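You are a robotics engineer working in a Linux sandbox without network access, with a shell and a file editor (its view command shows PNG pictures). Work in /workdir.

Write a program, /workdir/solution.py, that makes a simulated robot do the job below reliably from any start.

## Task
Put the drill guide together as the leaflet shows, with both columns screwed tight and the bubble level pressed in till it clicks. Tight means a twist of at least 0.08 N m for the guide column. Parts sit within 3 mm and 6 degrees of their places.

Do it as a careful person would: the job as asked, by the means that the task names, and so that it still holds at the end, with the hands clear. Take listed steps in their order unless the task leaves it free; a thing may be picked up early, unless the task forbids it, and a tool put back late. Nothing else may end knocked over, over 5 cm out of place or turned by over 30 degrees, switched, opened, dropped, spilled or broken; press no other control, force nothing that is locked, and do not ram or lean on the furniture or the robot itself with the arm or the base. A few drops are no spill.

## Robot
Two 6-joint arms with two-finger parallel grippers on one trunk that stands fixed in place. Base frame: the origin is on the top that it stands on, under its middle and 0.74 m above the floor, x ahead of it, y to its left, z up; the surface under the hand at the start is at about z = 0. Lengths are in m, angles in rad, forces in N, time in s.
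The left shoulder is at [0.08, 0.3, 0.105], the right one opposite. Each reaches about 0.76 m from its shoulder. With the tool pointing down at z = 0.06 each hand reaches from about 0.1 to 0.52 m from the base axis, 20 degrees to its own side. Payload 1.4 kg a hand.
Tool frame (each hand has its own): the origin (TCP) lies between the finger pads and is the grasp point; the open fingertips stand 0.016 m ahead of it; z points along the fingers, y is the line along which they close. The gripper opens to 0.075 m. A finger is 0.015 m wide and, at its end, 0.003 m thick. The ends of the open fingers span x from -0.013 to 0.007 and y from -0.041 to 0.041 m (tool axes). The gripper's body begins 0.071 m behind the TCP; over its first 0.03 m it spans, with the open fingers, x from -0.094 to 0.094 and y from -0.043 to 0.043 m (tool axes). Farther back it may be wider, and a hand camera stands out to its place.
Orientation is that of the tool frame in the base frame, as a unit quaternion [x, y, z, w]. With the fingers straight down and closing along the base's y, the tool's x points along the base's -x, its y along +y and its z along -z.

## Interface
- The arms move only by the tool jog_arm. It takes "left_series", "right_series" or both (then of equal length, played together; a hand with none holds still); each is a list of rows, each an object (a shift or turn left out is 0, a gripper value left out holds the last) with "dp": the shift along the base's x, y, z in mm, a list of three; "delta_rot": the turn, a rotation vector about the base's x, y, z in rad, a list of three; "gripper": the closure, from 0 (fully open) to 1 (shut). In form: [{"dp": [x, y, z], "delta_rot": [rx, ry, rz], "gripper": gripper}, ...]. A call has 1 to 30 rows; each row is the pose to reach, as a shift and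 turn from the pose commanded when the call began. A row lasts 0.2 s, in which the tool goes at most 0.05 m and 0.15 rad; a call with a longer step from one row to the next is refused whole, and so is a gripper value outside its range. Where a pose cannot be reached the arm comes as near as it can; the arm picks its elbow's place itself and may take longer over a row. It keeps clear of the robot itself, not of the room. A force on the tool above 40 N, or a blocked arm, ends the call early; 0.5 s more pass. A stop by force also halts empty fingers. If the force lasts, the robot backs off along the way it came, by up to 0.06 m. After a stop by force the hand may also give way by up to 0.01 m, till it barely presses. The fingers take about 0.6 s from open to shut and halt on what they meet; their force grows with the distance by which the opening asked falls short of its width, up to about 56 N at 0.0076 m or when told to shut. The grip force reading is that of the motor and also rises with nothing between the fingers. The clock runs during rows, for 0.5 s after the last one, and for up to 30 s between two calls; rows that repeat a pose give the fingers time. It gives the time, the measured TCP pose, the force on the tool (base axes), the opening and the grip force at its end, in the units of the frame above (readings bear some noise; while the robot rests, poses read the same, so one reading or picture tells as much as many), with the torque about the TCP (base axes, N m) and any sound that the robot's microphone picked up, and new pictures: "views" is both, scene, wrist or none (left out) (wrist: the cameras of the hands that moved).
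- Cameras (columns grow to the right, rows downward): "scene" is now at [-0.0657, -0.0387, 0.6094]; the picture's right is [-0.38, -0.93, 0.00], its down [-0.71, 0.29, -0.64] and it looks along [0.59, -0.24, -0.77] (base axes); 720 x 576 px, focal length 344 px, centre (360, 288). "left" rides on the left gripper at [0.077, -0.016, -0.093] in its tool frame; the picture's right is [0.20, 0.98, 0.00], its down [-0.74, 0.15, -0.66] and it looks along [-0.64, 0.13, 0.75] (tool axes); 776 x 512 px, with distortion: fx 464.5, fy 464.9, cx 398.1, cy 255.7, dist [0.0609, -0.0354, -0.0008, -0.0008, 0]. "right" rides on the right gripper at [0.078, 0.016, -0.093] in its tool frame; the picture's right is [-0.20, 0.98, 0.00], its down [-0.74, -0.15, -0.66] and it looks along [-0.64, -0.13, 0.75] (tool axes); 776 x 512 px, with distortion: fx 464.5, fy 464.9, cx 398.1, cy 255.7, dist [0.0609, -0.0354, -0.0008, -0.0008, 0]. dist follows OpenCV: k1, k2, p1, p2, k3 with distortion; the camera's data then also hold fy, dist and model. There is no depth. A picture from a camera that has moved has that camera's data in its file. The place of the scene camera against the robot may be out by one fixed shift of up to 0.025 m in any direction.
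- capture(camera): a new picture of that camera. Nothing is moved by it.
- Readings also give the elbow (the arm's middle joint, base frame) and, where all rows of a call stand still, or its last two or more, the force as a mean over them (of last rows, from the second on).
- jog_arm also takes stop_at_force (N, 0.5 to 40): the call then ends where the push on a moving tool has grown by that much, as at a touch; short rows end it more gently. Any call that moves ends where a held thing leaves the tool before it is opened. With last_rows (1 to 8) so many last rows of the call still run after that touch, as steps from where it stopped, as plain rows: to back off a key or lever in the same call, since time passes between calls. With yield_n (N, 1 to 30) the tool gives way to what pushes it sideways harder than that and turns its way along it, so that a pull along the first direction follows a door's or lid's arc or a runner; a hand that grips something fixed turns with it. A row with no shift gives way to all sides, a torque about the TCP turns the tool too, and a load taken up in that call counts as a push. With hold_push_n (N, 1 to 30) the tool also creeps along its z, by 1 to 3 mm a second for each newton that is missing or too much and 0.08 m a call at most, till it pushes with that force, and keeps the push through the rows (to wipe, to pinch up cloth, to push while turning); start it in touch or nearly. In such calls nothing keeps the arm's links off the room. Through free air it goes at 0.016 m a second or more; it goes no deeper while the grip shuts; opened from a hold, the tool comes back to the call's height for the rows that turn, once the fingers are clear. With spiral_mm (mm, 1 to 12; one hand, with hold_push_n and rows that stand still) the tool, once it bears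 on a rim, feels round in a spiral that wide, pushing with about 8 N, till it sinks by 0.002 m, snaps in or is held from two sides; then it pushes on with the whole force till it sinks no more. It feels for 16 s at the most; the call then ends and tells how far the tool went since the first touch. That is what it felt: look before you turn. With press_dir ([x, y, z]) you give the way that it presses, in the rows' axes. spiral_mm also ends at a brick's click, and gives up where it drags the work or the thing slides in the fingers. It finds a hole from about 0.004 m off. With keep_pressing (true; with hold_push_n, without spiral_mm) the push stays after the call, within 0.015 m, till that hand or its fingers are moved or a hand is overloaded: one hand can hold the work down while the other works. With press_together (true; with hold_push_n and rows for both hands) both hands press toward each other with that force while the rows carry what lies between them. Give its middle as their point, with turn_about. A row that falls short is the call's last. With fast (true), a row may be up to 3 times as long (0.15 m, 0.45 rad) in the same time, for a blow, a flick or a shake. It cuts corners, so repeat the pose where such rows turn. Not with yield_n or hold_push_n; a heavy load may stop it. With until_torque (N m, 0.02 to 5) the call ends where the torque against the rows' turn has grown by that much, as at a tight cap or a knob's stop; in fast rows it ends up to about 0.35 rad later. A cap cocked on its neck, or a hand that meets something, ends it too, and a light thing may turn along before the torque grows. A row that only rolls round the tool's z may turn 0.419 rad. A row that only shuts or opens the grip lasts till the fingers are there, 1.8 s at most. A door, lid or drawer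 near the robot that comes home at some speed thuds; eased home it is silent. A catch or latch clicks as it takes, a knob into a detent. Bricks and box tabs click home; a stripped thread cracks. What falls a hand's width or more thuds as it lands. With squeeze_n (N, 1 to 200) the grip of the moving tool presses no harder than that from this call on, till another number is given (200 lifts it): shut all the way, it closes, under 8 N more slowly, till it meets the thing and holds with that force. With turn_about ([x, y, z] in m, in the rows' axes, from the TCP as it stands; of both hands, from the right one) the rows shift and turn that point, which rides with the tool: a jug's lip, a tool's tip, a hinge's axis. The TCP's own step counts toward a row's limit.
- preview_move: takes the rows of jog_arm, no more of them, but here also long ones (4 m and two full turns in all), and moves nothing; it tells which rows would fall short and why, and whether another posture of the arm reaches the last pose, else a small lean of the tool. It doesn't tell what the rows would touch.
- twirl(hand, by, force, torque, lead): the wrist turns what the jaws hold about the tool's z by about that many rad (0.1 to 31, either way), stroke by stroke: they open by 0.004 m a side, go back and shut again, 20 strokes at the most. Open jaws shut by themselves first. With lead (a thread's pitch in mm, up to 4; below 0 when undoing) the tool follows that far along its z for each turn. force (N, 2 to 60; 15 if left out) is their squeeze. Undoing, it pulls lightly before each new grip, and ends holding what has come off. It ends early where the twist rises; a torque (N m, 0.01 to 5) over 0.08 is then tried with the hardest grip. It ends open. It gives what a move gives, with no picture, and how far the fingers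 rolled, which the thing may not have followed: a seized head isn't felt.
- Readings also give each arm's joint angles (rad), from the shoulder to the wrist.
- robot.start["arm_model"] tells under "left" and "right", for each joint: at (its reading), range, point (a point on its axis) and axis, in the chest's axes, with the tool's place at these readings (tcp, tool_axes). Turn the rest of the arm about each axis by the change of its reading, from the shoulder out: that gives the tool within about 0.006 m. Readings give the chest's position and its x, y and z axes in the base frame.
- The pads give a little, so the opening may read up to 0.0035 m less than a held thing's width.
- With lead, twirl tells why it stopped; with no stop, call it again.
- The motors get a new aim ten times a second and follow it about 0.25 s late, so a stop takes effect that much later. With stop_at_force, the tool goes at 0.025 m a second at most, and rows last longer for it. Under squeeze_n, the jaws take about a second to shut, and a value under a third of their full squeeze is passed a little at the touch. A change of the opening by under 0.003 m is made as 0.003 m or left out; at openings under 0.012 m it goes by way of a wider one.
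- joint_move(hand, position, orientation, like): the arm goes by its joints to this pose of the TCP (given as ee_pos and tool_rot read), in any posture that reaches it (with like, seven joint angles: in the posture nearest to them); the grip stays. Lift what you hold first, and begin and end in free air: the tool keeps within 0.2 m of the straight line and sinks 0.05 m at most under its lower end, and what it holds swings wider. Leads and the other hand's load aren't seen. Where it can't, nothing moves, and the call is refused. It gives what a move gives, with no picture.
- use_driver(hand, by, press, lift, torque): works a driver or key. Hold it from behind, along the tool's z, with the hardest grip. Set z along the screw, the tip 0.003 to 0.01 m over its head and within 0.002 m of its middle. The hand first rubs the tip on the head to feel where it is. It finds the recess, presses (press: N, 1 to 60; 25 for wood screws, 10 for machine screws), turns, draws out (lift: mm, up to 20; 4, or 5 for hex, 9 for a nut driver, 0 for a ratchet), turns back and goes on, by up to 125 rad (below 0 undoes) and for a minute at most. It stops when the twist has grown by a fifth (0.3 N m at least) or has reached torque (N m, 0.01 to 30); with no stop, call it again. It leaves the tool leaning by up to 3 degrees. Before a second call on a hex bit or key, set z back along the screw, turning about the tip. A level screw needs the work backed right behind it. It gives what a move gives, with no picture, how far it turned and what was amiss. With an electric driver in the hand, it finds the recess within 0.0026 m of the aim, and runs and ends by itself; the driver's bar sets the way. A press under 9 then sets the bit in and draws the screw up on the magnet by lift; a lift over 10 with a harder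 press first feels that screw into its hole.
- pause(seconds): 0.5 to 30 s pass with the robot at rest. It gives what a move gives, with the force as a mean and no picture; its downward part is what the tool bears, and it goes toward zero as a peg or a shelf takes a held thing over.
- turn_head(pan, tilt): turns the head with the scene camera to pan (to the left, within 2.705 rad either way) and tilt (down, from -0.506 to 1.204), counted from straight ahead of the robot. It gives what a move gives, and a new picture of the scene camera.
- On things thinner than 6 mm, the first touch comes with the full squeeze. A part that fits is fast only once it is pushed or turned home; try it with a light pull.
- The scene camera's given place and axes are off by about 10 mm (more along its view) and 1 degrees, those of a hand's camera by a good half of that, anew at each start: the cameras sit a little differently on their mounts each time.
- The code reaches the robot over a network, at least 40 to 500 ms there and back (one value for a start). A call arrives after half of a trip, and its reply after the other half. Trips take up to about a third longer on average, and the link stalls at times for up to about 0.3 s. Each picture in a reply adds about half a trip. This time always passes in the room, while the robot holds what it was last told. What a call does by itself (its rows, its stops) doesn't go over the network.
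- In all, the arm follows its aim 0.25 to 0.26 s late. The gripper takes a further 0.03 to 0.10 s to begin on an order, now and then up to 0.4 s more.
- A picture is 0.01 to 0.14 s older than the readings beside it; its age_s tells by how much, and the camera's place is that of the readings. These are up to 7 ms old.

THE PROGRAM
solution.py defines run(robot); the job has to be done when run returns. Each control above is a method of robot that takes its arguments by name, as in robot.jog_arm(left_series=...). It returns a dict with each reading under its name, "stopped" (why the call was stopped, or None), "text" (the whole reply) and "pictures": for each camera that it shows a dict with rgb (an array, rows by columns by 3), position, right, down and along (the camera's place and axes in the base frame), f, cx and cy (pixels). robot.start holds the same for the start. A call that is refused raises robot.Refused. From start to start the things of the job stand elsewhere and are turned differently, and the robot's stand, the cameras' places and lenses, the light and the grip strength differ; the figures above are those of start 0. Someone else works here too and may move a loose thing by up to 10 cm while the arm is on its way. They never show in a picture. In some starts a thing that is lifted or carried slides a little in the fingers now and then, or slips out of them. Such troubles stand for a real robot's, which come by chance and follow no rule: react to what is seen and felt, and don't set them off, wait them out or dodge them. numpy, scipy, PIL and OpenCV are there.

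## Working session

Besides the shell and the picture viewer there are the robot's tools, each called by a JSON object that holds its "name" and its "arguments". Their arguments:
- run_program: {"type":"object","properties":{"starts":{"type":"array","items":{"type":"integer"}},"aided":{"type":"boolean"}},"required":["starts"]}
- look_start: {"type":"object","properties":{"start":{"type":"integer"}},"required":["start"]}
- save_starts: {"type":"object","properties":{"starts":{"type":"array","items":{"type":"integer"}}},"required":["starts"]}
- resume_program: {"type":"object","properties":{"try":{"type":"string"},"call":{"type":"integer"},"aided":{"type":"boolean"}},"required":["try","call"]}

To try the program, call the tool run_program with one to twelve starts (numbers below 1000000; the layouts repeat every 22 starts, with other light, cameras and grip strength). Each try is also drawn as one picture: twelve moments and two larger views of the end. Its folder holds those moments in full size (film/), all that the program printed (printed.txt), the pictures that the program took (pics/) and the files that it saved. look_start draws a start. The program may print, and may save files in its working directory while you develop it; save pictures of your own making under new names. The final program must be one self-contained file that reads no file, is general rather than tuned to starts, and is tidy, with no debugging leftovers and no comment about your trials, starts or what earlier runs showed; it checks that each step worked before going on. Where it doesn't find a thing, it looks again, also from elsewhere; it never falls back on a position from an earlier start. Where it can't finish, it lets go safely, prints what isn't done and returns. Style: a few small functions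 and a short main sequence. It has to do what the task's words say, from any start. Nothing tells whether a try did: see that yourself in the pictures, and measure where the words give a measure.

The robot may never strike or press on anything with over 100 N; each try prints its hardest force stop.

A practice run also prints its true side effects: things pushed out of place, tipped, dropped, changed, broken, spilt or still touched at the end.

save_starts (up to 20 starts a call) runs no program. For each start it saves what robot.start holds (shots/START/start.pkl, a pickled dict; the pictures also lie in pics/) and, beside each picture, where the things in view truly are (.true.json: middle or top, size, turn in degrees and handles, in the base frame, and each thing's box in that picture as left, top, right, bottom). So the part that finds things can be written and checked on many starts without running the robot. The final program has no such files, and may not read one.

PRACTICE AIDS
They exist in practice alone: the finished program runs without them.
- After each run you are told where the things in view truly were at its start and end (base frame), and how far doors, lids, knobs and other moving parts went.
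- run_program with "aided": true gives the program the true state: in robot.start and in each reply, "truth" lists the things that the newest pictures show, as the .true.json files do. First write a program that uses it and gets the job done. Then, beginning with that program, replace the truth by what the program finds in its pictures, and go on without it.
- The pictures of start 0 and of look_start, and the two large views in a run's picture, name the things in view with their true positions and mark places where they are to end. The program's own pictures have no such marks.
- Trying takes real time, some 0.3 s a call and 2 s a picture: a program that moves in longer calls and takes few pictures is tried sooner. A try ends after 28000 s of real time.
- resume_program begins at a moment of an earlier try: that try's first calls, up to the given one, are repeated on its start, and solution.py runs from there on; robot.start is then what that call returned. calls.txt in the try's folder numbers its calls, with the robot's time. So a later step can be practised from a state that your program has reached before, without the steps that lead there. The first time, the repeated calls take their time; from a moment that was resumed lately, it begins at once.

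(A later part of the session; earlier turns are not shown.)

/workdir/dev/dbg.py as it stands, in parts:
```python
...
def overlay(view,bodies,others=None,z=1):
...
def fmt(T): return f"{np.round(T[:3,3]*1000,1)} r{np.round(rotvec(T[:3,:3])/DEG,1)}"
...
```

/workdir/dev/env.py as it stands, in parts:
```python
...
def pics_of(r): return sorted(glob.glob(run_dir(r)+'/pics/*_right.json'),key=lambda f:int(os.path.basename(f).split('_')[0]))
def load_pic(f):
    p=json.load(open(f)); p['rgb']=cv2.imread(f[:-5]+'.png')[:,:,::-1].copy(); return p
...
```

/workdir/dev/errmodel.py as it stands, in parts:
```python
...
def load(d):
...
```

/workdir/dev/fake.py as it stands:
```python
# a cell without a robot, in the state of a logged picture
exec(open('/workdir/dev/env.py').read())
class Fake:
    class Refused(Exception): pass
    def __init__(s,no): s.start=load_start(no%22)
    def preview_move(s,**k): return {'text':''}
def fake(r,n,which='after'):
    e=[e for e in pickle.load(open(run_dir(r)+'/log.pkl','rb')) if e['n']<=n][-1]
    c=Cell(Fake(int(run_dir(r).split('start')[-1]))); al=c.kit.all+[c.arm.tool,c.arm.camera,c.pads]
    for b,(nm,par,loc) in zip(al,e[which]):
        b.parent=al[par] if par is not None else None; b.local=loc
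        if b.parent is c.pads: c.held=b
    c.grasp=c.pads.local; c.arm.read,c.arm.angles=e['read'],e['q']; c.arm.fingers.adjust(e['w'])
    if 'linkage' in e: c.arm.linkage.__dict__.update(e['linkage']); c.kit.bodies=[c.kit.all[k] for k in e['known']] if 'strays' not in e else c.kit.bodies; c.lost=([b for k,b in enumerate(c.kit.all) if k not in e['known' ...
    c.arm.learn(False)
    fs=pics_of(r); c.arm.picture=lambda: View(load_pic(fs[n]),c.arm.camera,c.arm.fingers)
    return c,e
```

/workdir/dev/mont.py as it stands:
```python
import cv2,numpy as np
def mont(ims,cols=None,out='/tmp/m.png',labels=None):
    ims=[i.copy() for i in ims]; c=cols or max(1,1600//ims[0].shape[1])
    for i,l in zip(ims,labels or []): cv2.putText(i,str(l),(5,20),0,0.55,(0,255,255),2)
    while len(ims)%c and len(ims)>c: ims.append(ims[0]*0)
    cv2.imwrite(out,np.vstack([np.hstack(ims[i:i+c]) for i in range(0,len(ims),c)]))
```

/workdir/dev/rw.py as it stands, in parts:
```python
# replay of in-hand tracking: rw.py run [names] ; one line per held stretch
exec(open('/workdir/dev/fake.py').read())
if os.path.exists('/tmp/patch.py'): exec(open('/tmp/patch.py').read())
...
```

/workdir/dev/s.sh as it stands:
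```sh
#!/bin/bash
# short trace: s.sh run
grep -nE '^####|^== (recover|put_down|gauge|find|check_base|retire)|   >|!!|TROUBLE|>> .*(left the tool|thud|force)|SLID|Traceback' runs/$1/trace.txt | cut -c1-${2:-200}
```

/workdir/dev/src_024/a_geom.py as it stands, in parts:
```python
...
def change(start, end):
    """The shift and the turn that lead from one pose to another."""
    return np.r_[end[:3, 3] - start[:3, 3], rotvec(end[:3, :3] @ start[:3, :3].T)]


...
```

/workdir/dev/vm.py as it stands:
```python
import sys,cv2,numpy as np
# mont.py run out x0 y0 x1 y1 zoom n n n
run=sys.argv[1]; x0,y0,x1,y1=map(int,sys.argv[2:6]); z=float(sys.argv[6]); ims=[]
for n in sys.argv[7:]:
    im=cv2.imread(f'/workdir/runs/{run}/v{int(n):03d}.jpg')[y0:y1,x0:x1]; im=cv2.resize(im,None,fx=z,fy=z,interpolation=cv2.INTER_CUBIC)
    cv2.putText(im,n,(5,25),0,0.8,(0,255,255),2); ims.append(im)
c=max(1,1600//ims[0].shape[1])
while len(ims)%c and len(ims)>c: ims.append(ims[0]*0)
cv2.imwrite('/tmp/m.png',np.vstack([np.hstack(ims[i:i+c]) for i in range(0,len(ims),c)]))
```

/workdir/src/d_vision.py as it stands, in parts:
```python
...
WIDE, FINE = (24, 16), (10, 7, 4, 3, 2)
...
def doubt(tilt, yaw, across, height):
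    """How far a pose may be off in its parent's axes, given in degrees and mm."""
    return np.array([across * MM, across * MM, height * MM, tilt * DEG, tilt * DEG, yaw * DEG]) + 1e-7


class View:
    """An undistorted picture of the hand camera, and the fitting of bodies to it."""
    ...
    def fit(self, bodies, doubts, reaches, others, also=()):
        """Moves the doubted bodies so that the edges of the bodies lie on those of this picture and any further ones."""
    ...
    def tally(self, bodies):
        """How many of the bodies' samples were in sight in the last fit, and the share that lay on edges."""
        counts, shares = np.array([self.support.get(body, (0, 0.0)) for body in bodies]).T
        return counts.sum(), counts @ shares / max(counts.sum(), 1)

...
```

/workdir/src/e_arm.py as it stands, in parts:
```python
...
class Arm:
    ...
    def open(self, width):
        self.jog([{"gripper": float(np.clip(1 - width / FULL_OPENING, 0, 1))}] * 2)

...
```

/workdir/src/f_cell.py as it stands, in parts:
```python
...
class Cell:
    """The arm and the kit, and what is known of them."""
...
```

{"name": "run_program", "arguments": {"starts": [1,2,20,3,4,5,22,23,24,25], "aided": true}}

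```text
start 1: the program ran to its end; ended at 500 s after 270 calls; force stops 0; side effects: none; picture: runs/025_start1/film.png
truly, at the start (base frame, m): drill guide base middle [0.405, -0.108, 0.033], turned -2.0 degrees; guide bushing middle [0.187, -0.192, 0.026], turned -2.0 degrees; fence pin middle [0.239, -0.194, 0.033], turned -2.0 degrees; fence pin middle [0.285, -0.195, 0.033], turned -2.0 degrees; return spring middle [0.216, -0.129, 0.047], turned -2.0 degrees; return spring middle [0.281, -0.131, 0.047], turned -2.0 degrees; guide carriage middle [0.583, -0.157, 0.024], turned -2.0 degrees; drill spindle middle [0.606, -0.077, 0.079], turned -2.0 degrees; bubble level middle [0.541, -0.211, 0.02], turned -2.0 degrees; guide column middle [0.181, -0.065, 0.087], turned -2.0 degrees; guide column middle [0.256, -0.067, 0.087], turned -2.0 degrees; drill guide leaflet middle [0.484, 0.152, 0.133], turned -1.0 degrees; drill guide parts board middle [0.404, -0.138, 0.013], turned -2.0 degrees; bit stand middle [0.606, -0.077, 0.043], turned -2.0 degrees
truly, at the end (base frame, m): drill guide base middle [0.405, -0.108, 0.033], turned -2.0 degrees; guide bushing middle [0.405, -0.108, 0.041], turned -73.0 degrees; fence pin middle [0.382, -0.071, 0.049], turned -12.0 degrees; fence pin middle [0.43, -0.073, 0.049], turned -11.0 degrees; return spring middle [0.216, -0.129, 0.047], turned -2.0 degrees; return spring middle [0.281, -0.131, 0.047], turned -2.0 degrees; guide carriage middle [0.558, -0.142, 0.024], turned -4.0 degrees; drill spindle middle [0.606, -0.077, 0.079], turned -2.0 degrees; bubble level middle [0.404, -0.142, 0.044], turned -12.0 degrees; guide column middle [0.181, -0.065, 0.087], turned -2.0 degrees;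 guide column middle [0.256, -0.067, 0.087], turned -2.0 degrees; drill guide leaflet middle [0.484, 0.152, 0.133], turned -1.0 degrees; drill guide parts board middle [0.404, -0.138, 0.013], turned -2.0 degrees; bit stand middle [0.606, -0.077, 0.043], turned -2.0 degrees
setting the carriage aside : the carriage could not be put in its place
real 947 cpu 260 pics 105

start 2: the program ran to its end; ended at 1030 s after 704 calls; force stops 0; side effects: none; picture: runs/025_start2/film.png
truly, at the start (base frame, m): drill guide base middle [0.405, -0.112, 0.033], turned 0.0 degrees; return spring middle [0.217, -0.14, 0.047], turned 0.0 degrees; return spring middle [0.282, -0.14, 0.047], turned 0.0 degrees; guide carriage middle [0.585, -0.153, 0.024], turned 0.0 degrees; guide column middle [0.254, -0.077, 0.087], turned 0.0 degrees; drill guide leaflet middle [0.505, 0.168, 0.133], turned 18.0 degrees; drill guide parts board middle [0.405, -0.142, 0.013], turned 0.0 degrees; bit stand middle [0.604, -0.073, 0.043], turned 0.0 degrees; pack bottom shell middle [0.466, 0.121, -0.183], turned 0.0 degrees; battery parts board middle [0.466, 0.091, -0.188], turned 0.0 degrees; contact carrier middle [0.631, 0.186, -0.176], turned 0.0 degrees
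truly, at the end (base frame, m): drill guide base middle [0.405, -0.111, 0.033], turned 0.0 degrees; guide bushing middle [0.405, -0.111, 0.041], turned -9.0 degrees; fence pin middle [0.381, -0.076, 0.049], turned -10.0 degrees; fence pin middle [0.429, -0.075, 0.049], turned -10.0 degrees; return spring middle [0.357, -0.112, 0.077], turned -10.0 degrees; return spring middle [0.454, -0.111, 0.077], turned -20.0 degrees; guide carriage middle [0.405, -0.112, 0.124], turned 0.0 degrees; drill spindle middle [0.405, -0.112, 0.109], turned 22.0 degrees; bubble level middle [0.405, -0.145, 0.044], turned 0.0 degrees; guide column middle [0.357, -0.112, 0.117], turned -7.0 degrees; guide column middle [0.453, -0.111, 0.117], turned -16.0 degrees; drill guide leaflet middle [0.505, 0.168, 0.133], turned 18.0 degrees; drill guide parts board middle [0.405, -0.142, 0.013], turned 0.0 degrees; bit stand middle [0.604, -0.075, 0.043], turned -2.0 degrees; pack bottom shell middle [0.466, 0.121, -0.183], turned 0.0 degrees; battery parts board middle [0.466, 0.091, -0.188], turned 0.0 degrees
real 2278 cpu 214 pics 242

start 20: the program ran to its end; ended at 1413 s after 806 calls; force stops 0; side effects: none; picture: runs/025_start20/film.png
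truly, at the start (base frame, m): drill guide base middle [0.408, -0.093, 0.033], turned -2.0 degrees; guide bushing middle [0.19, -0.176, 0.026], turned -2.0 degrees; fence pin middle [0.242, -0.178, 0.033], turned -2.0 degrees; fence pin middle [0.288, -0.18, 0.033], turned -2.0 degrees; return spring middle [0.219, -0.113, 0.047], turned -2.0 degrees; return spring middle [0.284, -0.116, 0.047], turned -2.0 degrees; guide carriage middle [0.586, -0.143, 0.024], turned -2.0 degrees; drill spindle middle [0.61, -0.063, 0.079], turned -2.0 degrees; bubble level middle [0.544, -0.197, 0.02], turned -2.0 degrees; guide column middle [0.185, -0.049, 0.087], turned -2.0 degrees; guide column middle [0.26, -0.052, 0.087], turned -2.0 degrees; drill guide leaflet middle [0.495, 0.158, 0.133], turned 12.0 degrees; drill guide parts board middle [0.407, -0.123, 0.013], turned -2.0 degrees; bit stand middle [0.61, -0.064, 0.043], turned -2.0 degrees
truly, at the end (base frame, m): drill guide base middle [0.408, -0.094, 0.033], turned -3.0 degrees; guide bushing middle [0.408, -0.094, 0.041], turned -16.0 degrees; fence pin middle [0.386, -0.057, 0.049], turned -13.0 degrees; fence pin middle [0.434, -0.059, 0.049], turned -11.0 degrees; return spring middle [0.361, -0.091, 0.077], turned -13.0 degrees; return spring middle [0.456, -0.096, 0.077], turned -14.0 degrees; guide carriage middle [0.408, -0.094, 0.124], turned -3.0 degrees; drill spindle middle [0.408, -0.094, 0.109], turned 58.0 degrees; bubble level middle [0.407, -0.128, 0.044], turned -4.0 degrees; guide column middle [0.36, -0.092, 0.117], turned -8.0 degrees; guide column middle [0.456, -0.096, 0.117], turned -25.0 degrees; drill guide leaflet middle [0.495, 0.158, 0.133], turned 12.0 degrees; drill guide parts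 board middle [0.407, -0.124, 0.013], turned -2.0 degrees; bit stand middle [0.61, -0.064, 0.043], turned -2.0 degrees
real 3036 cpu 215 pics 289

start 3: the program ran to its end; ended at 1060 s after 666 calls; force stops 0; side effects: none; picture: runs/025_start3/film.png
truly, at the start (base frame, m): drill guide base middle [0.409, -0.118, 0.033], turned 0.0 degrees; guide bushing middle [0.195, -0.212, 0.026], turned 0.0 degrees; fence pin middle [0.247, -0.211, 0.033], turned 0.0 degrees; fence pin middle [0.293, -0.211, 0.033], turned 0.0 degrees; return spring middle [0.221, -0.147, 0.047], turned 0.0 degrees; return spring middle [0.286, -0.147, 0.047], turned 0.0 degrees; guide carriage middle [0.589, -0.159, 0.024], turned 0.0 degrees; drill spindle middle [0.609, -0.079, 0.079], turned 0.0 degrees; bubble level middle [0.55, -0.216, 0.02], turned 0.0 degrees; guide column middle [0.184, -0.085, 0.087], turned 0.0 degrees; guide column middle [0.259, -0.084, 0.087], turned 0.0 degrees; drill guide leaflet middle [0.425, 0.13, 0.133], turned 16.0 degrees; drill guide parts board middle [0.409, -0.148, 0.013], turned 0.0 degrees; bit stand middle [0.609, -0.079, 0.043], turned 0.0 degrees
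truly, at the end (base frame, m): drill guide base middle [0.41, -0.118, 0.033], turned 0.0 degrees; guide bushing middle [0.41, -0.118, 0.041], turned 1.0 degrees; fence pin middle [0.385, -0.082, 0.049], turned 2.0 degrees; fence pin middle [0.433, -0.082, 0.049], turned 1.0 degrees; return spring middle [0.362, -0.118, 0.077], turned -10.0 degrees; return spring middle [0.457, -0.118, 0.077], turned -8.0 degrees; guide carriage middle [0.41, -0.118, 0.124], turned 0.0 degrees; drill spindle middle [0.41, -0.118, 0.109], turned 52.0 degrees; bubble level middle [0.41, -0.152, 0.044], turned 11.0 degrees; guide column middle [0.362, -0.119, 0.117], turned 1.0 degrees; guide column middle [0.458, -0.118, 0.117], turned -21.0 degrees; drill guide leaflet middle [0.425, 0.13, 0.133], turned 16.0 degrees; drill guide parts board middle [0.41, -0.148, 0.013], turned 0.0 degrees; bit stand middle [0.609, -0.079, 0.043], turned 0.0 degrees
real 2342 cpu 115 pics 225

start 4: the program ran to its end; ended at 996 s after 653 calls; force stops 0; side effects: none; picture: runs/025_start4/film.png
truly, at the start (base frame, m): drill guide base middle [0.403, -0.122, 0.033], turned -1.0 degrees; return spring middle [0.279, -0.146, 0.047], turned -1.0 degrees; guide carriage middle [0.582, -0.168, 0.024], turned -1.0 degrees; bubble level middle [0.54, -0.223, 0.02], turned -1.0 degrees; guide column middle [0.179, -0.081, 0.087], turned -1.0 degrees; drill guide leaflet middle [0.442, 0.156, 0.133], turned 4.0 degrees; drill guide parts board middle [0.402, -0.152, 0.013], turned -1.0 degrees; bit stand middle [0.604, -0.089, 0.043], turned -1.0 degrees; battery parts board middle [0.466, 0.091, -0.188], turned 0.0 degrees
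truly, at the end (base frame, m): drill guide base middle [0.403, -0.122, 0.033], turned -2.0 degrees; guide bushing middle [0.404, -0.121, 0.041], turned -12.0 degrees; return spring middle [0.355, -0.121, 0.077], turned -12.0 degrees; return spring middle [0.451, -0.122, 0.077], turned -10.0 degrees; guide carriage middle [0.404, -0.122, 0.124], turned -1.0 degrees; drill spindle middle [0.404, -0.122, 0.109], turned 48.0 degrees; bubble level middle [0.402, -0.156, 0.044], turned -2.0 degrees; guide column middle [0.355, -0.12, 0.117], turned 0.0 degrees; guide column middle [0.451, -0.123, 0.117], turned -8.0 degrees; drill guide leaflet middle [0.442, 0.156, 0.133], turned 4.0 degrees; drill guide parts board middle [0.402, -0.152, 0.013], turned -2.0 degrees; bit stand middle [0.604, -0.089, 0.043], turned -2.0 degrees; battery parts board middle [0.466, 0.091, -0.188], turned 0.0 degrees
real 2196 cpu 116 pics 218

start 5: the program ran to its end; ended at 1113 s after 345 calls; force stops 0; side effects: none; picture: runs/025_start5/film.png
truly, at the start (base frame, m): drill guide base middle [0.404, -0.102, 0.033], turned 3.0 degrees; guide bushing middle [0.194, -0.204, 0.026], turned 3.0 degrees; fence pin middle [0.246, -0.202, 0.033], turned 3.0 degrees; fence pin middle [0.292, -0.199, 0.033], turned 3.0 degrees; return spring middle [0.218, -0.139, 0.047], turned 3.0 degrees; return spring middle [0.283, -0.136, 0.047], turned 3.0 degrees; guide carriage middle [0.586, -0.134, 0.024], turned 3.0 degrees; drill spindle middle [0.602, -0.053, 0.079], turned 3.0 degrees; bubble level middle [0.549, -0.192, 0.02], turned 3.0 degrees; guide column middle [0.178, -0.078, 0.087], turned 3.0 degrees; guide column middle [0.253, -0.074, 0.087], turned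 3.0 degrees; drill guide leaflet middle [0.459, 0.148, 0.133], turned 5.0 degrees; drill guide parts board middle [0.406, -0.132, 0.013], turned 3.0 degrees; bit stand middle [0.602, -0.054, 0.043], turned 3.0 degrees
truly, at the end (base frame, m): drill guide base middle [0.404, -0.102, 0.033], turned 3.0 degrees; guide bushing middle [0.404, -0.102, 0.041], turned -10.0 degrees; fence pin middle [0.378, -0.067, 0.049], turned -7.0 degrees; fence pin middle [0.426, -0.065, 0.049], turned -4.0 degrees; return spring middle [0.218, -0.139, 0.047], turned 3.0 degrees; return spring middle [0.283, -0.136, 0.047], turned 3.0 degrees; guide carriage middle [0.494, -0.202, 0.024], turned 3.0 degrees; drill spindle middle [0.602, -0.053, 0.079], turned 3.0 degrees; bubble level middle [0.406, -0.136, 0.044], turned 0.0 degrees; guide column middle [0.178, -0.078, 0.087], turned 3.0 degrees; guide column middle [0.25, -0.095, 0.093], turned -8.0 degrees; drill guide leaflet middle [0.459, 0.148, 0.133], turned 5.0 degrees; drill guide parts board middle [0.406, -0.132, 0.013], turned 3.0 degrees; bit stand middle [0.602, -0.054, 0.043], turned 3.0 degrees
column : a pose is out of reach
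real 1982 cpu 864 pics 139

start 22: the program ran to its end; ended at 923 s after 669 calls; force stops 0; side effects: none; picture: runs/025_start22/film.png
truly, at the start (base frame, m): drill guide base middle [0.415, -0.108, 0.033], turned -4.0 degrees; guide bushing middle [0.195, -0.185, 0.026], turned -4.0 degrees; fence pin middle [0.247, -0.189, 0.033], turned -4.0 degrees; fence pin middle [0.293, -0.192, 0.033], turned -4.0 degrees; return spring middle [0.226, -0.123, 0.047], turned -4.0 degrees; return spring middle [0.291, -0.127, 0.047], turned -4.0 degrees; guide carriage middle [0.592, -0.161, 0.024], turned -4.0 degrees; drill spindle middle [0.617, -0.082, 0.079], turned -4.0 degrees; bubble level middle [0.549, -0.215, 0.02], turned -4.0 degrees; guide column middle [0.193, -0.058, 0.087], turned -4.0 degrees; guide column middle [0.268, -0.063, 0.087], turned -4.0 degrees; drill guide leaflet middle [0.451, 0.154, 0.133], turned 9.0 degrees; drill guide parts board middle [0.413, -0.137, 0.013], turned -4.0 degrees; bit stand middle [0.617, -0.083, 0.043], turned -4.0 degrees
truly, at the end (base frame, m): drill guide base middle [0.416, -0.108, 0.033], turned -4.0 degrees; guide bushing middle [0.416, -0.108, 0.041], turned -14.0 degrees; fence pin middle [0.394, -0.07, 0.049], turned -13.0 degrees; fence pin middle [0.442, -0.074, 0.049], turned -13.0 degrees; return spring middle [0.368, -0.104, 0.077], turned -14.0 degrees; return spring middle [0.464, -0.11, 0.077], turned -14.0 degrees; guide carriage middle [0.416, -0.108, 0.124], turned -4.0 degrees; drill spindle middle [0.416, -0.108, 0.109], turned 57.0 degrees; bubble level middle [0.414, -0.141, 0.044], turned -13.0 degrees; guide column middle [0.368, -0.104, 0.117],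 turned -9.0 degrees; guide column middle [0.464, -0.111, 0.117], turned -19.0 degrees; drill guide leaflet middle [0.451, 0.154, 0.133], turned 9.0 degrees; drill guide parts board middle [0.414, -0.138, 0.013], turned -4.0 degrees; bit stand middle [0.618, -0.083, 0.043], turned -4.0 degrees
real 2050 cpu 113 pics 226

start 23: the program ran to its end; ended at 991 s after 653 calls; force stops 0; side effects: none; picture: runs/025_start23/film.png
truly, at the start (base frame, m): drill guide base middle [0.405, -0.108, 0.033], turned -2.0 degrees; guide bushing middle [0.187, -0.192, 0.026], turned -2.0 degrees; fence pin middle [0.239, -0.194, 0.033], turned -2.0 degrees; fence pin middle [0.285, -0.195, 0.033], turned -2.0 degrees; return spring middle [0.216, -0.129, 0.047], turned -2.0 degrees; return spring middle [0.281, -0.131, 0.047], turned -2.0 degrees; guide carriage middle [0.583, -0.157, 0.024], turned -2.0 degrees; drill spindle middle [0.606, -0.077, 0.079], turned -2.0 degrees; bubble level middle [0.541, -0.211, 0.02], turned -2.0 degrees; guide column middle [0.181, -0.065, 0.087], turned -2.0 degrees; guide column middle [0.256, -0.067, 0.087], turned -2.0 degrees; drill guide leaflet middle [0.484, 0.152, 0.133], turned -1.0 degrees; drill guide parts board middle [0.404, -0.138, 0.013], turned -2.0 degrees; bit stand middle [0.606, -0.077, 0.043], turned -2.0 degrees
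truly, at the end (base frame, m): drill guide base middle [0.405, -0.108, 0.033], turned -2.0 degrees; guide bushing middle [0.405, -0.108, 0.041], turned -72.0 degrees; fence pin middle [0.383, -0.071, 0.049], turned -12.0 degrees; fence pin middle [0.431, -0.073, 0.049], turned -13.0 degrees; return spring middle [0.357, -0.106, 0.077], turned -11.0 degrees; return spring middle [0.453, -0.11, 0.077], turned -12.0 degrees; guide carriage middle [0.406, -0.108, 0.124], turned -2.0 degrees; drill spindle middle [0.406, -0.109, 0.109], turned 59.0 degrees; bubble level middle [0.404, -0.142, 0.044], turned -12.0 degrees; guide column middle [0.357, -0.106, 0.117], turned -7.0 degrees; guide column middle [0.453, -0.11, 0.117], turned -21.0 degrees; drill guide leaflet middle [0.484, 0.152, 0.133], turned -1.0 degrees; drill guide parts board middle [0.404, -0.138, 0.013], turned -2.0 degrees; bit stand middle [0.606, -0.078, 0.043], turned -2.0 degrees
real 2251 cpu 109 pics 220

start 24: the program ran to its end; ended at 934 s after 673 calls; force stops 0; side effects: none; picture: runs/025_start24/film.png
truly, at the start (base frame, m): drill guide base middle [0.405, -0.112, 0.033], turned 0.0 degrees; guide carriage middle [0.585, -0.153, 0.024], turned 0.0 degrees; guide column middle [0.254, -0.077, 0.087], turned 0.0 degrees; drill guide leaflet middle [0.505, 0.168, 0.133], turned 18.0 degrees; drill guide parts board middle [0.405, -0.142, 0.013], turned 0.0 degrees; bit stand middle [0.604, -0.073, 0.043], turned 0.0 degrees; battery parts board middle [0.466, 0.091, -0.188], turned 0.0 degrees
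truly, at the end (base frame, m): drill guide base middle [0.405, -0.112, 0.033], turned 0.0 degrees; guide bushing middle [0.405, -0.112, 0.041], turned -10.0 degrees; fence pin middle [0.429, -0.076, 0.049], turned -7.0 degrees; return spring middle [0.357, -0.111, 0.077], turned -9.0 degrees; return spring middle [0.452, -0.112, 0.077], turned -22.0 degrees; guide carriage middle [0.405, -0.112, 0.124], turned 0.0 degrees; drill spindle middle [0.405, -0.112, 0.109], turned 51.0 degrees; bubble level middle [0.405, -0.146, 0.044], turned 0.0 degrees; guide column middle [0.357, -0.112, 0.117], turned -7.0 degrees; guide column middle [0.453, -0.112, 0.117], turned -19.0 degrees; drill guide leaflet middle [0.505, 0.168, 0.133], turned 18.0 degrees; drill guide parts board middle [0.405, -0.142, 0.013], turned 0.0 degrees; bit stand middle [0.605, -0.074, 0.043], turned 0.0 degrees; battery parts board middle [0.466, 0.091, -0.188], turned 0.0 degrees
real 2166 cpu 114 pics 228

start 25: the program ran to its end; ended at 625 s after 218 calls; force stops 0; side effects: none; picture: runs/025_start25/film.png
truly, at the start (base frame, m): drill guide base middle [0.409, -0.118, 0.033], turned 0.0 degrees; guide bushing middle [0.195, -0.212, 0.026], turned 0.0 degrees; fence pin middle [0.247, -0.211, 0.033], turned 0.0 degrees; fence pin middle [0.293, -0.211, 0.033], turned 0.0 degrees; return spring middle [0.221, -0.147, 0.047], turned 0.0 degrees; return spring middle [0.286, -0.147, 0.047], turned 0.0 degrees; guide carriage middle [0.589, -0.159, 0.024], turned 0.0 degrees; drill spindle middle [0.609, -0.079, 0.079], turned 0.0 degrees; bubble level middle [0.55, -0.216, 0.02], turned 0.0 degrees; guide column middle [0.184, -0.085, 0.087], turned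 0.0 degrees; guide column middle [0.259, -0.084, 0.087], turned 0.0 degrees; drill guide leaflet middle [0.425, 0.13, 0.133], turned 16.0 degrees; drill guide parts board middle [0.409, -0.148, 0.013], turned 0.0 degrees; bit stand middle [0.609, -0.079, 0.043], turned 0.0 degrees
truly, at the end (base frame, m): drill guide base middle [0.409, -0.118, 0.033], turned 0.0 degrees; guide bushing middle [0.194, -0.212, 0.026], turned 171.0 degrees; fence pin middle [0.246, -0.211, 0.033], turned 0.0 degrees; fence pin middle [0.292, -0.211, 0.033], turned 0.0 degrees; return spring middle [0.221, -0.147, 0.047], turned 0.0 degrees; return spring middle [0.286, -0.147, 0.047], turned 0.0 degrees; guide carriage middle [0.589, -0.159, 0.024], turned 0.0 degrees; drill spindle middle [0.608, -0.078, 0.079], turned 0.0 degrees; bubble level middle [0.549, -0.215, 0.02], turned 0.0 degrees; guide column middle [0.183, -0.085, 0.087], turned 0.0 degrees; guide column middle [0.259, -0.084, 0.087], turned -3.0 degrees; drill guide leaflet middle [0.425, 0.13, 0.133], turned 16.0 degrees; drill guide parts board middle [0.409, -0.148, 0.013], turned 0.0 degrees; bit stand middle [0.608, -0.079, 0.043], turned 0.0 degrees
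bushing : the bushing could not be put in its place
real 1120 cpu 366 pics 77
```

```bash
cd /workdir; for s in 1 25 5; do echo "--- $s"; dev/s.sh 025_start$s 170 | head -42; done
```

```text
--- 1
1:#### step finding the kit
10:#### step bushing
12:   > best_grasp at 23.5 az 139 lean 5 tool tilt 5 cpu 1.7
68:#### step fence pin
70:   > best_grasp at 33 az 79 lean 15 tool tilt 15 cpu 1.5
115:#### step fence pin
117:   > best_grasp at 33 az 79 lean 15 tool tilt 15 cpu 1.6
165:#### step bubble level
168:   > best_grasp at 13 az 79 lean 20 tool tilt 20 cpu 1.5
223:#### step setting the carriage aside
225:   > best_grasp at 17 az -1 lean 32 tool tilt 32 cpu 0.0
233:   !! pick the carriage is not where it should be
234:== recover carriage [  85 -105]
238:== find carriage
248:   > polish 0.95 mid[ 560. -136.   23.] t1 dir-3
249:   > found mid[ 560. -136.   23.] t1 dir-3 TRUE carriage [ 558. -142.   24.] y-4.0 t0 cpu 14
251:   > best_grasp none
252:   !! best_pinch the hand has no room at the carriage
253:== recover carriage [  85 -105]
257:== find carriage
267:   > polish 0.94 mid[ 560. -136.   23.] t1 dir-3
268:   > found mid[ 560. -136.   23.] t1 dir-3 TRUE carriage [ 558. -142.   24.] y-4.0 t0 cpu 17
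270:   > best_grasp none
271:   !! best_pinch the hand has no room at the carriage
272:== recover carriage [  85 -105]
276:== find carriage
286:   > polish 0.95 mid[ 559. -136.   23.] t1 dir-3
287:   > found mid[ 559. -136.   23.] t1 dir-3 TRUE carriage [ 558. -142.   24.] y-4.0 t0 cpu 14
289:   > best_grasp none
290:   !! best_pinch the hand has no room at the carriage
291:== recover carriage [  85 -105]
295:== find carriage
305:   > polish 0.94 mid[ 560. -136.   23.] t1 dir-3
306:   > found mid[ 560. -136.   23.] t1 dir-3 TRUE carriage [ 558. -142.   24.] y-4.0 t0 cpu 14
308:   > best_grasp none
309:   !! best_pinch the hand has no room at the carriage
310:== recover carriage [  85 -105]
314:== find carriage
324:   > polish 0.94 mid[ 560. -136.   23.] t1 dir-3
325:   > found mid[ 560. -136.   23.] t1 dir-3 TRUE carriage [ 558. -142.   24.] y-4.0 t0 cpu 14
327:   > best_grasp none
328:   !! best_pinch the hand has no room at the carriage
--- 25
1:#### step finding the kit
10:#### step bushing
15:   > best_grasp at 23.5 az 3 lean 5 tool tilt 5 cpu 2.2
26:   !! pick the hand was held up on its way to the bushing
27:== recover bushing [0 0]
31:== find bushing
44:   > polish 0.89 mid[ 210. -213.   25.] t2 dir-155
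45:   > found mid[ 210. -213.   25.] t2 dir-155 TRUE  bushing [ 194. -212.   26.] y0.0 t0 cpu 35
48:   > best_grasp at 23.5 az 75 lean 5 tool tilt 7 cpu 1.8
57:   !! pick the hand was held up on its way to the bushing
58:== recover bushing [0 0]
62:== find bushing
74:   > polish 0.9 mid[ 209. -213.   25.] t2 dir-138
75:   > found mid[ 209. -213.   25.] t2 dir-138 TRUE  bushing [ 194. -212.   26.] y24.0 t0 cpu 33
78:   > best_grasp at 23.5 az 12 lean 5 tool tilt 7 cpu 1.5
84:   !! pick the bushing is not where it should be
85:== recover bushing [0 0]
89:== find bushing
100:   > polish 0.89 mid[ 209. -213.   25.] t3 dir-154
101:   > found mid[ 209. -213.   25.] t3 dir-154 TRUE  bushing [ 194. -212.   26.] y24.0 t0 cpu 28
104:   > best_grasp at 23.5 az 76 lean 5 tool tilt 7 cpu 2.1
112:  [69] t201 n3 dp[  1.3  -0.1 -22.3] dr[-0.4  0.7 -0.1] stop_at_force=25 -> [ 204.9 -206.7   37.2] F[-1.3 -0.4  2.1] M[-0.01  0.01  0.01] w37.4 gf0.0 >> stopped in ro
113:   !! pick the hand was held up on its way to the bushing
114:== recover bushing [0 0]
118:== find bushing
128:   > polish 0.9 mid[ 209. -213.   25.] t2 dir-152
129:   > found mid[ 209. -213.   25.] t2 dir-152 TRUE  bushing [ 194. -212.   26.] y44.0 t0 cpu 20
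132:   > best_grasp at 23.5 az 78 lean 5 tool tilt 6 cpu 1.2
140:  [86] t244 n3 dp[  1.   -0.1 -21.4] dr[ 0.  -0.2 -0.1] stop_at_force=25 -> [ 204.7 -205.6   36.9] F[-1.5 -0.7  2.7] M[-0.02  0.11 -0.05] w37.4 gf0.0 >> stopped in ro
141:   !! pick the hand was held up on its way to the bushing
142:== recover bushing [0 0]
146:== find bushing
156:   > polish 0.89 mid[ 210. -213.   25.] t3 dir-158
157:   > found mid[ 210. -213.   25.] t3 dir-158 TRUE  bushing [ 194. -212.   26.] y47.0 t0 cpu 25
160:   > best_grasp at 23.5 az 72 lean 5 tool tilt 7 cpu 1.3
168:  [103] t292 n3 dp[  1.4  -0.  -22.7] dr[-0.   0.4  0.1] stop_at_force=25 -> [ 206.1 -206.6   36.9] F[-1.3 -0.5  6. ] M[0.07 0.14 0.02] w37.4 gf0.0 >> stopped in row 
169:   !! pick the hand was held up on its way to the bushing
170:== recover bushing [0 0]
174:== find bushing
184:   > polish 0.89 mid[ 209. -213.   25.] t2 dir-152
185:   > found mid[ 209. -213.   25.] t2 dir-152 TRUE  bushing [ 194. -212.   26.] y72.0 t0 cpu 22
188:   > best_grasp at 23.5 az 78 lean 5 tool tilt 7 cpu 1.2
--- 5
1:#### step finding the kit
10:#### step bushing
12:   > best_grasp at 23.5 az 80 lean 12 tool tilt 12 cpu 1.9
59:#### step fence pin
61:   > best_grasp at 33 az 80 lean 15 tool tilt 15 cpu 1.3
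118:#### step fence pin
120:   > best_grasp at 33 az 80 lean 15 tool tilt 15 cpu 2.1
165:#### step bubble level
168:   > best_grasp at 13 az 80 lean 20 tool tilt 20 cpu 1.5
236:#### step setting the carriage aside
238:   > best_grasp at 17 az 0 lean 32 tool tilt 32 cpu 0.0
289:#### step column
292:   > best_grasp at 72.5 az 80 lean 22 tool tilt 22 cpu 1.2
309:  [194] t225 n6 dp[-0.5 -0.7 49.9] dr[-0. -0.  0.]  -> [249.  -68.7 177.3] F[-0.3 -1.1 -2.7] M[ 0.    0.02 -0.01] w0.0 gf10.5 >> stopped in row 5 (right hand): the he
310:   !! lift the column did not come up
311:== recover column [48  0]
315:== find column
330:   > polish 0.65 mid[253. -80.  93.] t16 dir-101
344:   > polish 0.44 mid[335.   4.  48.] t106 dir168
354:   > polish 0.54 mid[436.  29.  41.] t90 dir-178
366:   > polish 0.41 mid[363.   2.  49.] t112 dir162
376:   > polish 0.47 mid[444. -62.  89.] t94 dir178
386:   > polish 0.58 mid[ 515. -372.   41.] t60 dir-175
396:   > polish 0.56 mid[563.  42.  23.] t97 dir179
406:   > polish 0.66 mid[ 640. -378.   10.] t100 dir171
407:   > found mid[ 640. -378.   10.] t100 dir171 TRUE e column [178. -78.  87.] y3.0 t0 | e column [250. -95.  93.] y-8.0 t16 cpu 342
409:== check_base
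413:   > best_grasp none
415:   > best_pinch at 45 az -8 lean 55 tool tilt 47 cpu 4.5
421:   !! pick the column is not where it should be
422:== recover column [48  0]
426:== find column
436:   > polish 0.46 mid[ 576. -368.    8.] t83 dir-7
446:   > polish 0.52 mid[ 669. -387.   18.] t113 dir159
456:   > polish 0.82 mid[ 706. -390.   21.] t99 dir170
457:   > found mid[ 706. -390.   21.] t99 dir170 TRUE e column [178. -78.  87.] y3.0 t0 | e column [250. -95.  93.] y-8.0 t16 cpu 142
459:== check_base
463:   > best_grasp none
465:   > best_pinch at 85 az -9 lean 55 tool tilt 46 cpu 5.9
471:   !! pick the column is not where it should be
472:== recover column [48  0]
476:== find column
```

```bash
cd /workdir; sed -n 1,60p runs/025_start25/trace.txt | cut -c1-250; sed -n 108,113p runs/025_start25/trace.txt | cut -c1-400
```

```text
#### step finding the kit
  [1] t4 n14 dp[ 11.7 167.9 -10.9] dr[ 6.7 -8.4 79.9]  -> [ 409.9 -130.5  120.6] F[-1.8 -2.3 -2.1] M[ 0.   -0.03 -0.02] w75.0 gf0.1
  [3] t5 n2 dp[ 0.1  0.5 -0.6] dr[0.  0.3 0.4]  -> [ 410.  -130.5  119.9] F[-1.8 -0.9 -0.2] M[ 0.    0.   -0.02] w75.0 gf0.1
  [5] t9 n2 dp[  0.6   2.2 -12.9] dr[-0.7 -0.3 -1.1]  -> [ 410.1 -128.2  107.9] F[2.5 1.2 0.8] M[0.02 0.05 0.04] w75.0 gf0.0
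  pic3  tcp[ 409.5 -131.   120.6] off[-0.6 -2.8 12.7] fix[ 0.  -1.2 -0.3] boar51/0.49 base304/0.88 colu15/0.47 carr110/1.00 stan91/1.00 spin57/0.35
  [7] t11 n4 dp[-59.8 -28.5   0.7] dr[-5.2  0.3  4.6]  -> [ 350.8 -155.7  105.5] F[2.6 1.7 1.2] M[0.04 0.   0.02] w75.0 gf0.1
  pic4  tcp[ 352.4 -160.4  119. ] off[ 1.6 -4.7 13.5] fix[ 1.8 -1.5  2. ] boar23/0.87 base350/0.91 colu45/0.98 spri97/1.00 spri35/0.91 carr62/1.00 stan78/1.00 spin18/0.28
  [9] t14 n5 dp[-92.6 -17.7   1.8] dr[-0.1  0.1  0.3]  -> [ 307.7 -162.7  115.6] F[17.7 -2.8  6.7] M[ 0.49  1.16 -1.35] w73.3 gf0.1
  pic5  tcp[ 309.6 -168.7  127.2] off[ 1.9 -6.  11.6] fix[ 0.3 -0.3 -1.1] boar34/0.94 base375/0.89 leve46/1.00 colu46/0.54 spri104/0.92 spri79/1.00 carr213/1.00 stan117/1.00 spin102/0.72
#### step bushing
  [11] preview_move right hand would fall short: row 1 (row 1: the arm would meet the robot's body; short by 0.013 m and 0.017 rad; another posture of the arm reaches the last pose)
  [12] preview_move right hand would fall short: row 1, 2 (row 1: the arm would meet the robot's body; short by 0.014 m and 0.017 rad; another posture of the arm reaches the last pose)
  [13] preview_move right hand would fall short: row 1 (row 1: the arm would meet the robot's body; short by 0.003 m and 0.0 rad; another posture of the arm reaches the last pose)
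  [14] preview_move every row is in reach
   > best_grasp at 23.5 az 3 lean 5 tool tilt 5 cpu 2.2
== pick bushing
  [15] t19 n2 dp[0 0 0] dr[0. 0. 0.] g0.44  -> [ 261.5 -174.2  109. ] F[ 0.5 -0.5  1.7] M[-0.01 -0.09 -0.03] w42.5 gf0.0
   route [array([ 194., -227.,  106.]), array([ 176., -215.,   76.])] cpu 0.1
  [16] t22 n10 dp[-72.2 -44.  -13.5] dr[ -0.1  -0.1 -56.8]  -> [ 186.9 -216.7   95.9] F[0.9 1.6 1. ] M[-0.02 -0.05 -0.01] w42.5 gf0.1
  [17] t24 n5 dp[-16.4  11.  -30.7] dr[ -0.9  -0.1 -24.4]  -> [ 169.6 -206.4   65.3] F[-1.1  0.2  0.9] M[0.   0.05 0.02] w42.5 gf0.0
     REFIT tool [-3.2 17.   4.2 -0.2  0.4 -0. ] [519.     0.22] [617.     0.82]
  pic6 pick tcp[ 171.  -200.7   79.1] off[ 1.4  5.7 13.8] fix[-3.7 14.6  3.2] boar260/0.85 base52/0.25 bush72/0.76 pin50/0.98 pin54/0.83 colu64/0.97 colu43/0.91 spri22/1.00
  [19] t29 n4 dp[ 19.7 -13.4 -19.1] dr[ 0.5 -0.5 -1.1] stop_at_force=25 -> [ 189.6 -220.3   46.3] F[-0.6  0.6  1.2] M[-0.04  0.04 -0.03] w42.5 gf0.0
  pic7 pick tcp[ 191.9 -213.5   60.4] off[ 2.3  6.8 14.1] fix[-0.3  1.3  0.5] boar246/0.82 bush72/0.89 pin47/0.98 pin55/0.76 colu29/1.00 spri55/1.00
  [21] t32 n3 dp[ 14.5   0.5 -15.7] dr[ 0.4  0.2 -0.1] stop_at_force=25 -> [ 199.  -220.    34.7] F[ 0.4 -1.7 19.2] M[ 0.43  0.01 -0.05] w42.3 gf0.0
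   !! pick the hand was held up on its way to the bushing
== recover bushing [0 0]
  [22] t33 n2 dp[0 0 0] dr[0. 0. 0.] g0.44  -> [ 199.  -220.    34.7] F[ 0.5 -2.8 19.7] M[ 0.42  0.03 -0.01] w42.3 gf0.0
  [23] t35 n5 dp[-25.4  -1.8  28.2] dr[-0.  -0.1  0. ]  -> [ 178.6 -221.1   57.7] F[-0.4 -0.8 -1.6] M[-0.02 -0.01  0.01] w42.5 gf0.0
  [24] t36 n2 dp[0 0 0] dr[0. 0. 0.] g0.20  -> [ 178.7 -221.8   57.8] F[0.7 1.3 1.1] M[-0.01  0.   -0.04] w60.5 gf0.2
== find bushing
   route [array([ 222., -222.,  120.])] cpu 0.1
  [25] t40 n13 dp[42.9 -6.4 48.4] dr[-3.4  5.  77.1]  -> [ 222.2 -226.7  105.9] F[-0.1 -1.2 -0.8] M[ 0.03 -0.02 -0.04] w60.5 gf0.0
     REFIT tool [-1.3 -4.5 -5.8  1.7 -0.6  0.1] [852.     0.58] [826.    0.9]
  pic8 find tcp[ 226.5 -234.5  120.4] off[ 4.3 -7.8 14.5] fix[  3.8 -13.7   0.7] boar292/0.82 base106/0.82 pin31/0.81 pin54/0.89 colu82/0.99 spri80/1.00 spri104/0.99 carr54/1.00 stan23/1.00
   route [array([ 208., -228.,  120.])] cpu 0.1
  [27] t66 n10 dp[-18.9   7.4  -0.8] dr[  0.2  -0.9 -59.6]  -> [ 203.9 -220.1  106.2] F[0.5 1.2 0.9] M[ 0.01 -0.06  0.04] w60.5 gf0.0
     REFIT tool [-0.5  5.5 -1.8 -0.7 -0.5 -1.1] [837.     0.47] [826.     0.82]
  pic9 find tcp[ 205.7 -215.8  120.9] off[ 1.8  4.3 14.7] fix[-2.5 12.8 -0.2] boar268/0.86 base226/0.71 pin54/0.91 pin55/0.85 colu38/0.97 colu65/0.89 spri61/0.64 spri52/1.00
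   route [array([ 224., -219.,  120.])] cpu 0.1
  [29] t73 n12 dp[17.9 -4.4 -0.5] dr[ 0.1  1.1 69.3]  -> [ 220.9 -224.1  105.7] F[1.7 0.2 1.9] M[-0.02 -0.02 -0.02] w60.5 gf0.0
     REFIT tool [  1.6 -17.4   2.7   0.3   0.2   2.4] [852.     0.37] [910.     0.87]
  pic10 find tcp[ 226.3 -233.5  119.8] off[ 5.4 -9.4 14.1] fix[  3.6 -14.7  -0.2] boar284/0.85 base186/0.84 pin55/0.91 pin55/0.82 colu100/0.98 colu89/0.70 spri37/1.00 spri104/0.96
   > polish 0.89 mid[ 210. -213.   25.] t2 dir-155
   > found mid[ 210. -213.   25.] t2 dir-155 TRUE  bushing [ 194. -212.   26.] y0.0 t0 cpu 35
  pic11 find tcp[ 226.2 -233.5  119.7] off[ 5.3 -9.4 14. ] fix[-0.  -0.  -0.1] boar274/0.86 base184/0.90 bush72/0.97 pin55/0.87 pin55/0.76 colu100/0.99 colu92/0.62 spri36/1.00 spri104/0.97
  [32] preview_move every row is in reach
   > best_grasp at 23.5 az 75 lean 5 tool tilt 7 cpu 1.8
== pick bushing
  [33] t85 n2 dp[0 0 0] dr[0. 0. 0.] g0.51  -> [ 220.6 -224.6  105.6] F[-0.3 -0.1  0.2] M[0.   0.01 0.01] w37.4 gf0.1
   route [array([ 209., -215.,   89.])] cpu 0.0
  [34] t87 n4 dp[-18.2  18.6 -31.1] dr[  6.5  -2.7 -14.4]  -> [ 202.7 -206.    74.1] F[-1.2  0.3  1.1] M[-0.04  0.02 -0.02] w37.4 gf0.1
  pic12 pick tcp[ 204.2 -215.8   87.3] off[ 1.5 -9.8 13.2] fix[-4.7 -1.2 -1. ] boar282/0.83 base201/0.83 bush72/0.96 pin54/0.94 pin54/0.91 colu34/0.97 spri104/0.94 carr15/1.00 stan33/1.00
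  [36] t89 n3 dp[  3.7   0.6 -21.4] dr[ 0.1 -0.2 -0.5] stop_at_force=25 -> [ 204.9 -205.8   52.6] F[-0.7 -0.8 -0.7] M[-0.01 -0.01  0.05] w37.4 gf0.0
  pic13 pick tcp[ 206.9 -215.7   65.7] off[ 2.  -9.9 13.1] fix[-0.3 -0.7  0. ] boar257/0.80 base145/0.76 bush72/0.97 pin54/0.91 pin39/0.92 spri104/0.88 stan10/1.00
  [38] t92 n3 dp[  1.3   0.6 -21.7] dr[-0.2  0.2  0.1] stop_at_force=25 -> [ 206.4 -205.5   36.1] F[ 0.6  3.2 22.6] M[ 0.08  0.47 -0.05] w37.4 gf0.1
   !! pick the hand was held up on its way to the bushing
== recover bushing [0 0]
  [39] t93 n2 dp[0 0 0] dr[0. 0. 0.] g0.51  -> [ 206.2 -205.7   35.8] F[ 0.6  2.  22.9] M[ 0.06  0.48 -0.02] w37.4 gf0.2
  [40] t95 n5 dp[ -7.8 -27.3  27.1] dr[0.  0.1 0. ]  -> [ 199.1 -231.9   58. ] F[ 0.   0.6 -2.2] M[ 0.   -0.01  0.02] w37.4 gf0.0
  [65] t196 n4 dp[-19.8  17.1 -31.7] dr[  6.5  -3.5 -13.1]  -> [ 202.5 -206.9   74.2] F[1.5 0.  0.7] M[0.   0.01 0.02] w37.4 gf0.2
  pic23 pick tcp[ 204.6 -217.1   87.3] off[  2.1 -10.2  13.1] fix[-3.9 -1.2 -1.2] boar284/0.83 base209/0.83 bush72/0.96 pin54/0.96 pin54/0.93 colu36/0.97 spri104/0.93 stan32/1.00
  [67] t199 n3 dp[  3.4   1.5 -21.6] dr[ 0.3  0.2 -0.6] stop_at_force=25 -> [ 205.1 -205.7   53.3] F[-1.1 -0.4  0. ] M[-0.06  0.    0.01] w37.4 gf0.0
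  pic24 pick tcp[ 206.7 -215.3   66.2] off[ 1.6 -9.6 12.9] fix[-0.8  0.2 -0.3] boar256/0.80 base157/0.76 bush72/0.97 pin54/0.91 pin45/0.91 spri104/0.86 stan18/1.00
  [69] t201 n3 dp[  1.3  -0.1 -22.3] dr[-0.4  0.7 -0.1] stop_at_force=25 -> [ 204.9 -206.7   37.2] F[-1.3 -0.4  2.1] M[-0.01  0.01  0.01] w37.4 gf0.0 >> stopped in row 3 (right hand): the force on the tool changed by as much as was asked; the commanded pose now lies on the row's line, as far along as the tool got
   !! pick the hand was held up on its way to the bushing
```

```bash
cd /workdir; cat > /tmp/a5.py <<'E'
exec(open('/workdir/dev/fake.py').read())
ims=[]
for d in sorted(glob.glob('/workdir/runs/02[345]*')):
    r=os.path.basename(d); no=int(r.split('start')[-1]); fs=pics_of(r)
    c=Cell(Fake(no)); a=c.arm; l=a.camera.local.copy()
    v=View(load_pic(fs[1]),a.camera,a.fingers); v.fit([a.fingers],{a.camera:doubt(.5,.5,6,6)},(40,30)+WIDE+FINE,[])
    print(r,np.round(change(l,a.camera.local)/doubt(1,1,1,1),1),np.round(v.tally([a.fingers]),2))
    if no in(25,3): ims.append(overlay(v,[a.fingers]))
cv2.imwrite('/tmp/m.png',np.hstack(ims))
E
python /tmp/a5.py
```

```text
023_start0 [-9.6 -2.5  5.8  0.3 -0.3 -0.1] [79.    0.99]
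023_start13 [ 7.3  3.2 -6.5 -0.2 -0.2  0.3] [83.    0.98]
023_start19 [-1.   9.2 -0.  -0.1  0.6 -0.5] [80.    0.96]
023_start21 [-4.7  3.7  6.6 -0.6  0.4 -0.2] [78.    0.99]
024_start1 [ 2.2  0.5 -5.4  0.4 -0.1  0.1] [83.  1.]
024_start11 [-3.6 -3.1 -3.3  0.1  0.   0.1] [82.  1.]
024_start13 [ 7.3  3.  -6.5 -0.3 -0.2  0.3] [83.    0.96]
024_start15 [ 4.9 -1.7 -8.5 -0.2 -0.4 -0.3] [84.    0.98]
024_start16 [-4.1  2.3  7.1 -0.1 -0.7  0.3] [80.  1.]
024_start2 [-7.9  2.3  0.   0.2  0.3 -0.4] [83.    0.98]
024_start20 [ 5.7  2.7  1.9  0.1  0.1 -0.1] [80.    0.99]
024_start7 [ 1.4  0.8 -5.5 -0.3  0.4  0.1] [83.    0.98]
025_start1 [ 2.2  0.6 -5.4  0.4 -0.1  0.1] [83.  1.]
025_start2 [-7.9  2.3  0.   0.2  0.3 -0.4] [83.    0.98]
025_start20 [ 5.8  2.6  2.   0.1  0.1 -0.1] [80.    0.99]
025_start22 [ 4.8  4.7 -3.9 -0.   0.2 -0. ] [82.    0.99]
025_start23 [ 0.9  0.  -0.3  0.3 -0.1  0.5] [82.  1.]
025_start24 [ 0.6  4.   4.7  0.4 -0.2 -0. ] [80.  1.]
025_start25 [10.2  5.4 -8.7 -0.3  0.1  0.5] [83.  1.]
025_start3 [-1.6 -2.6  2.6  0.5  0.5 -0.3] [78.  1.]
025_start4 [ 6.1  0.4 -8.5  0.2 -0.2 -0.3] [84.    0.99]
025_start5 [-2.  -2.4  1.1  0.6  0.5 -0.5] [80.    0.99]
```

View /tmp/m.png

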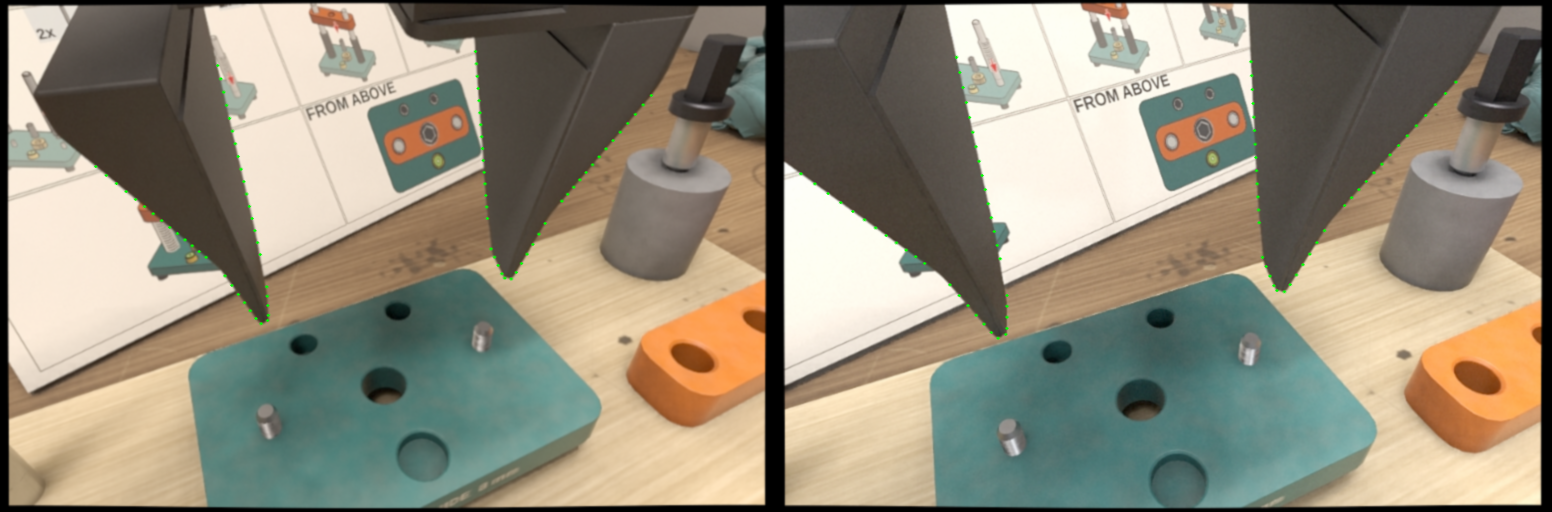

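```bash
cd /workdir; cat > /tmp/a6.py <<'E'
exec(open('/workdir/dev/fake.py').read())
for r in ('025_start25','025_start3','025_start4','024_start15'):
    c0=Cell(Fake(3)); c,e=fake(r,3); fs=pics_of(r)
    print(r,np.round(change(c0.arm.camera.local,c.arm.camera.local)/doubt(1,1,1,1),1),{k:v for k,v in json.load(open(fs[1])).items() if k in('f','fy','cx','cy','dist')}, fmt(c.kit.base.world))
E
python /tmp/a6.py; python dev/vm.py 025_start25 0 0 776 512 1 3 5 7 13
```

```text
025_start25 [ 0.1 -1.9  6.3 -0.2  0.1  0.2] {'f': 464.5, 'cx': 398.1, 'cy': 255.7, 'fy': 464.9, 'dist': [0.0609, -0.0354, -0.0008, -0.0008, 0]} [ 418.8 -109.2   12. ] r[-0.  -0.   3.1]
025_start3 [-1.6 -2.6  2.6  0.5  0.5 -0.3] {'f': 464.5, 'cx': 398.1, 'cy': 255.7, 'fy': 464.9, 'dist': [0.0609, -0.0354, -0.0008, -0.0008, 0]} [ 409.9 -117.7   12. ] r[-0.  -0.   3.3]
025_start4 [ 6.5 -0.  -8.7  0.2 -0.3 -0.3] {'f': 464.5, 'cx': 398.1, 'cy': 255.7, 'fy': 464.9, 'dist': [0.0609, -0.0354, -0.0008, -0.0008, 0]} [ 404.  -123.5   12. ] r[ 0.  -0.   2.1]
024_start15 [ 5.2 -2.1 -8.8 -0.3 -0.2 -0.2] {'f': 464.5, 'cx': 398.1, 'cy': 255.7, 'fy': 464.9, 'dist': [0.0609, -0.0354, -0.0008, -0.0008, 0]} [ 403.5 -112.2   12. ] r[ 0.  -0.   0.5]
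```

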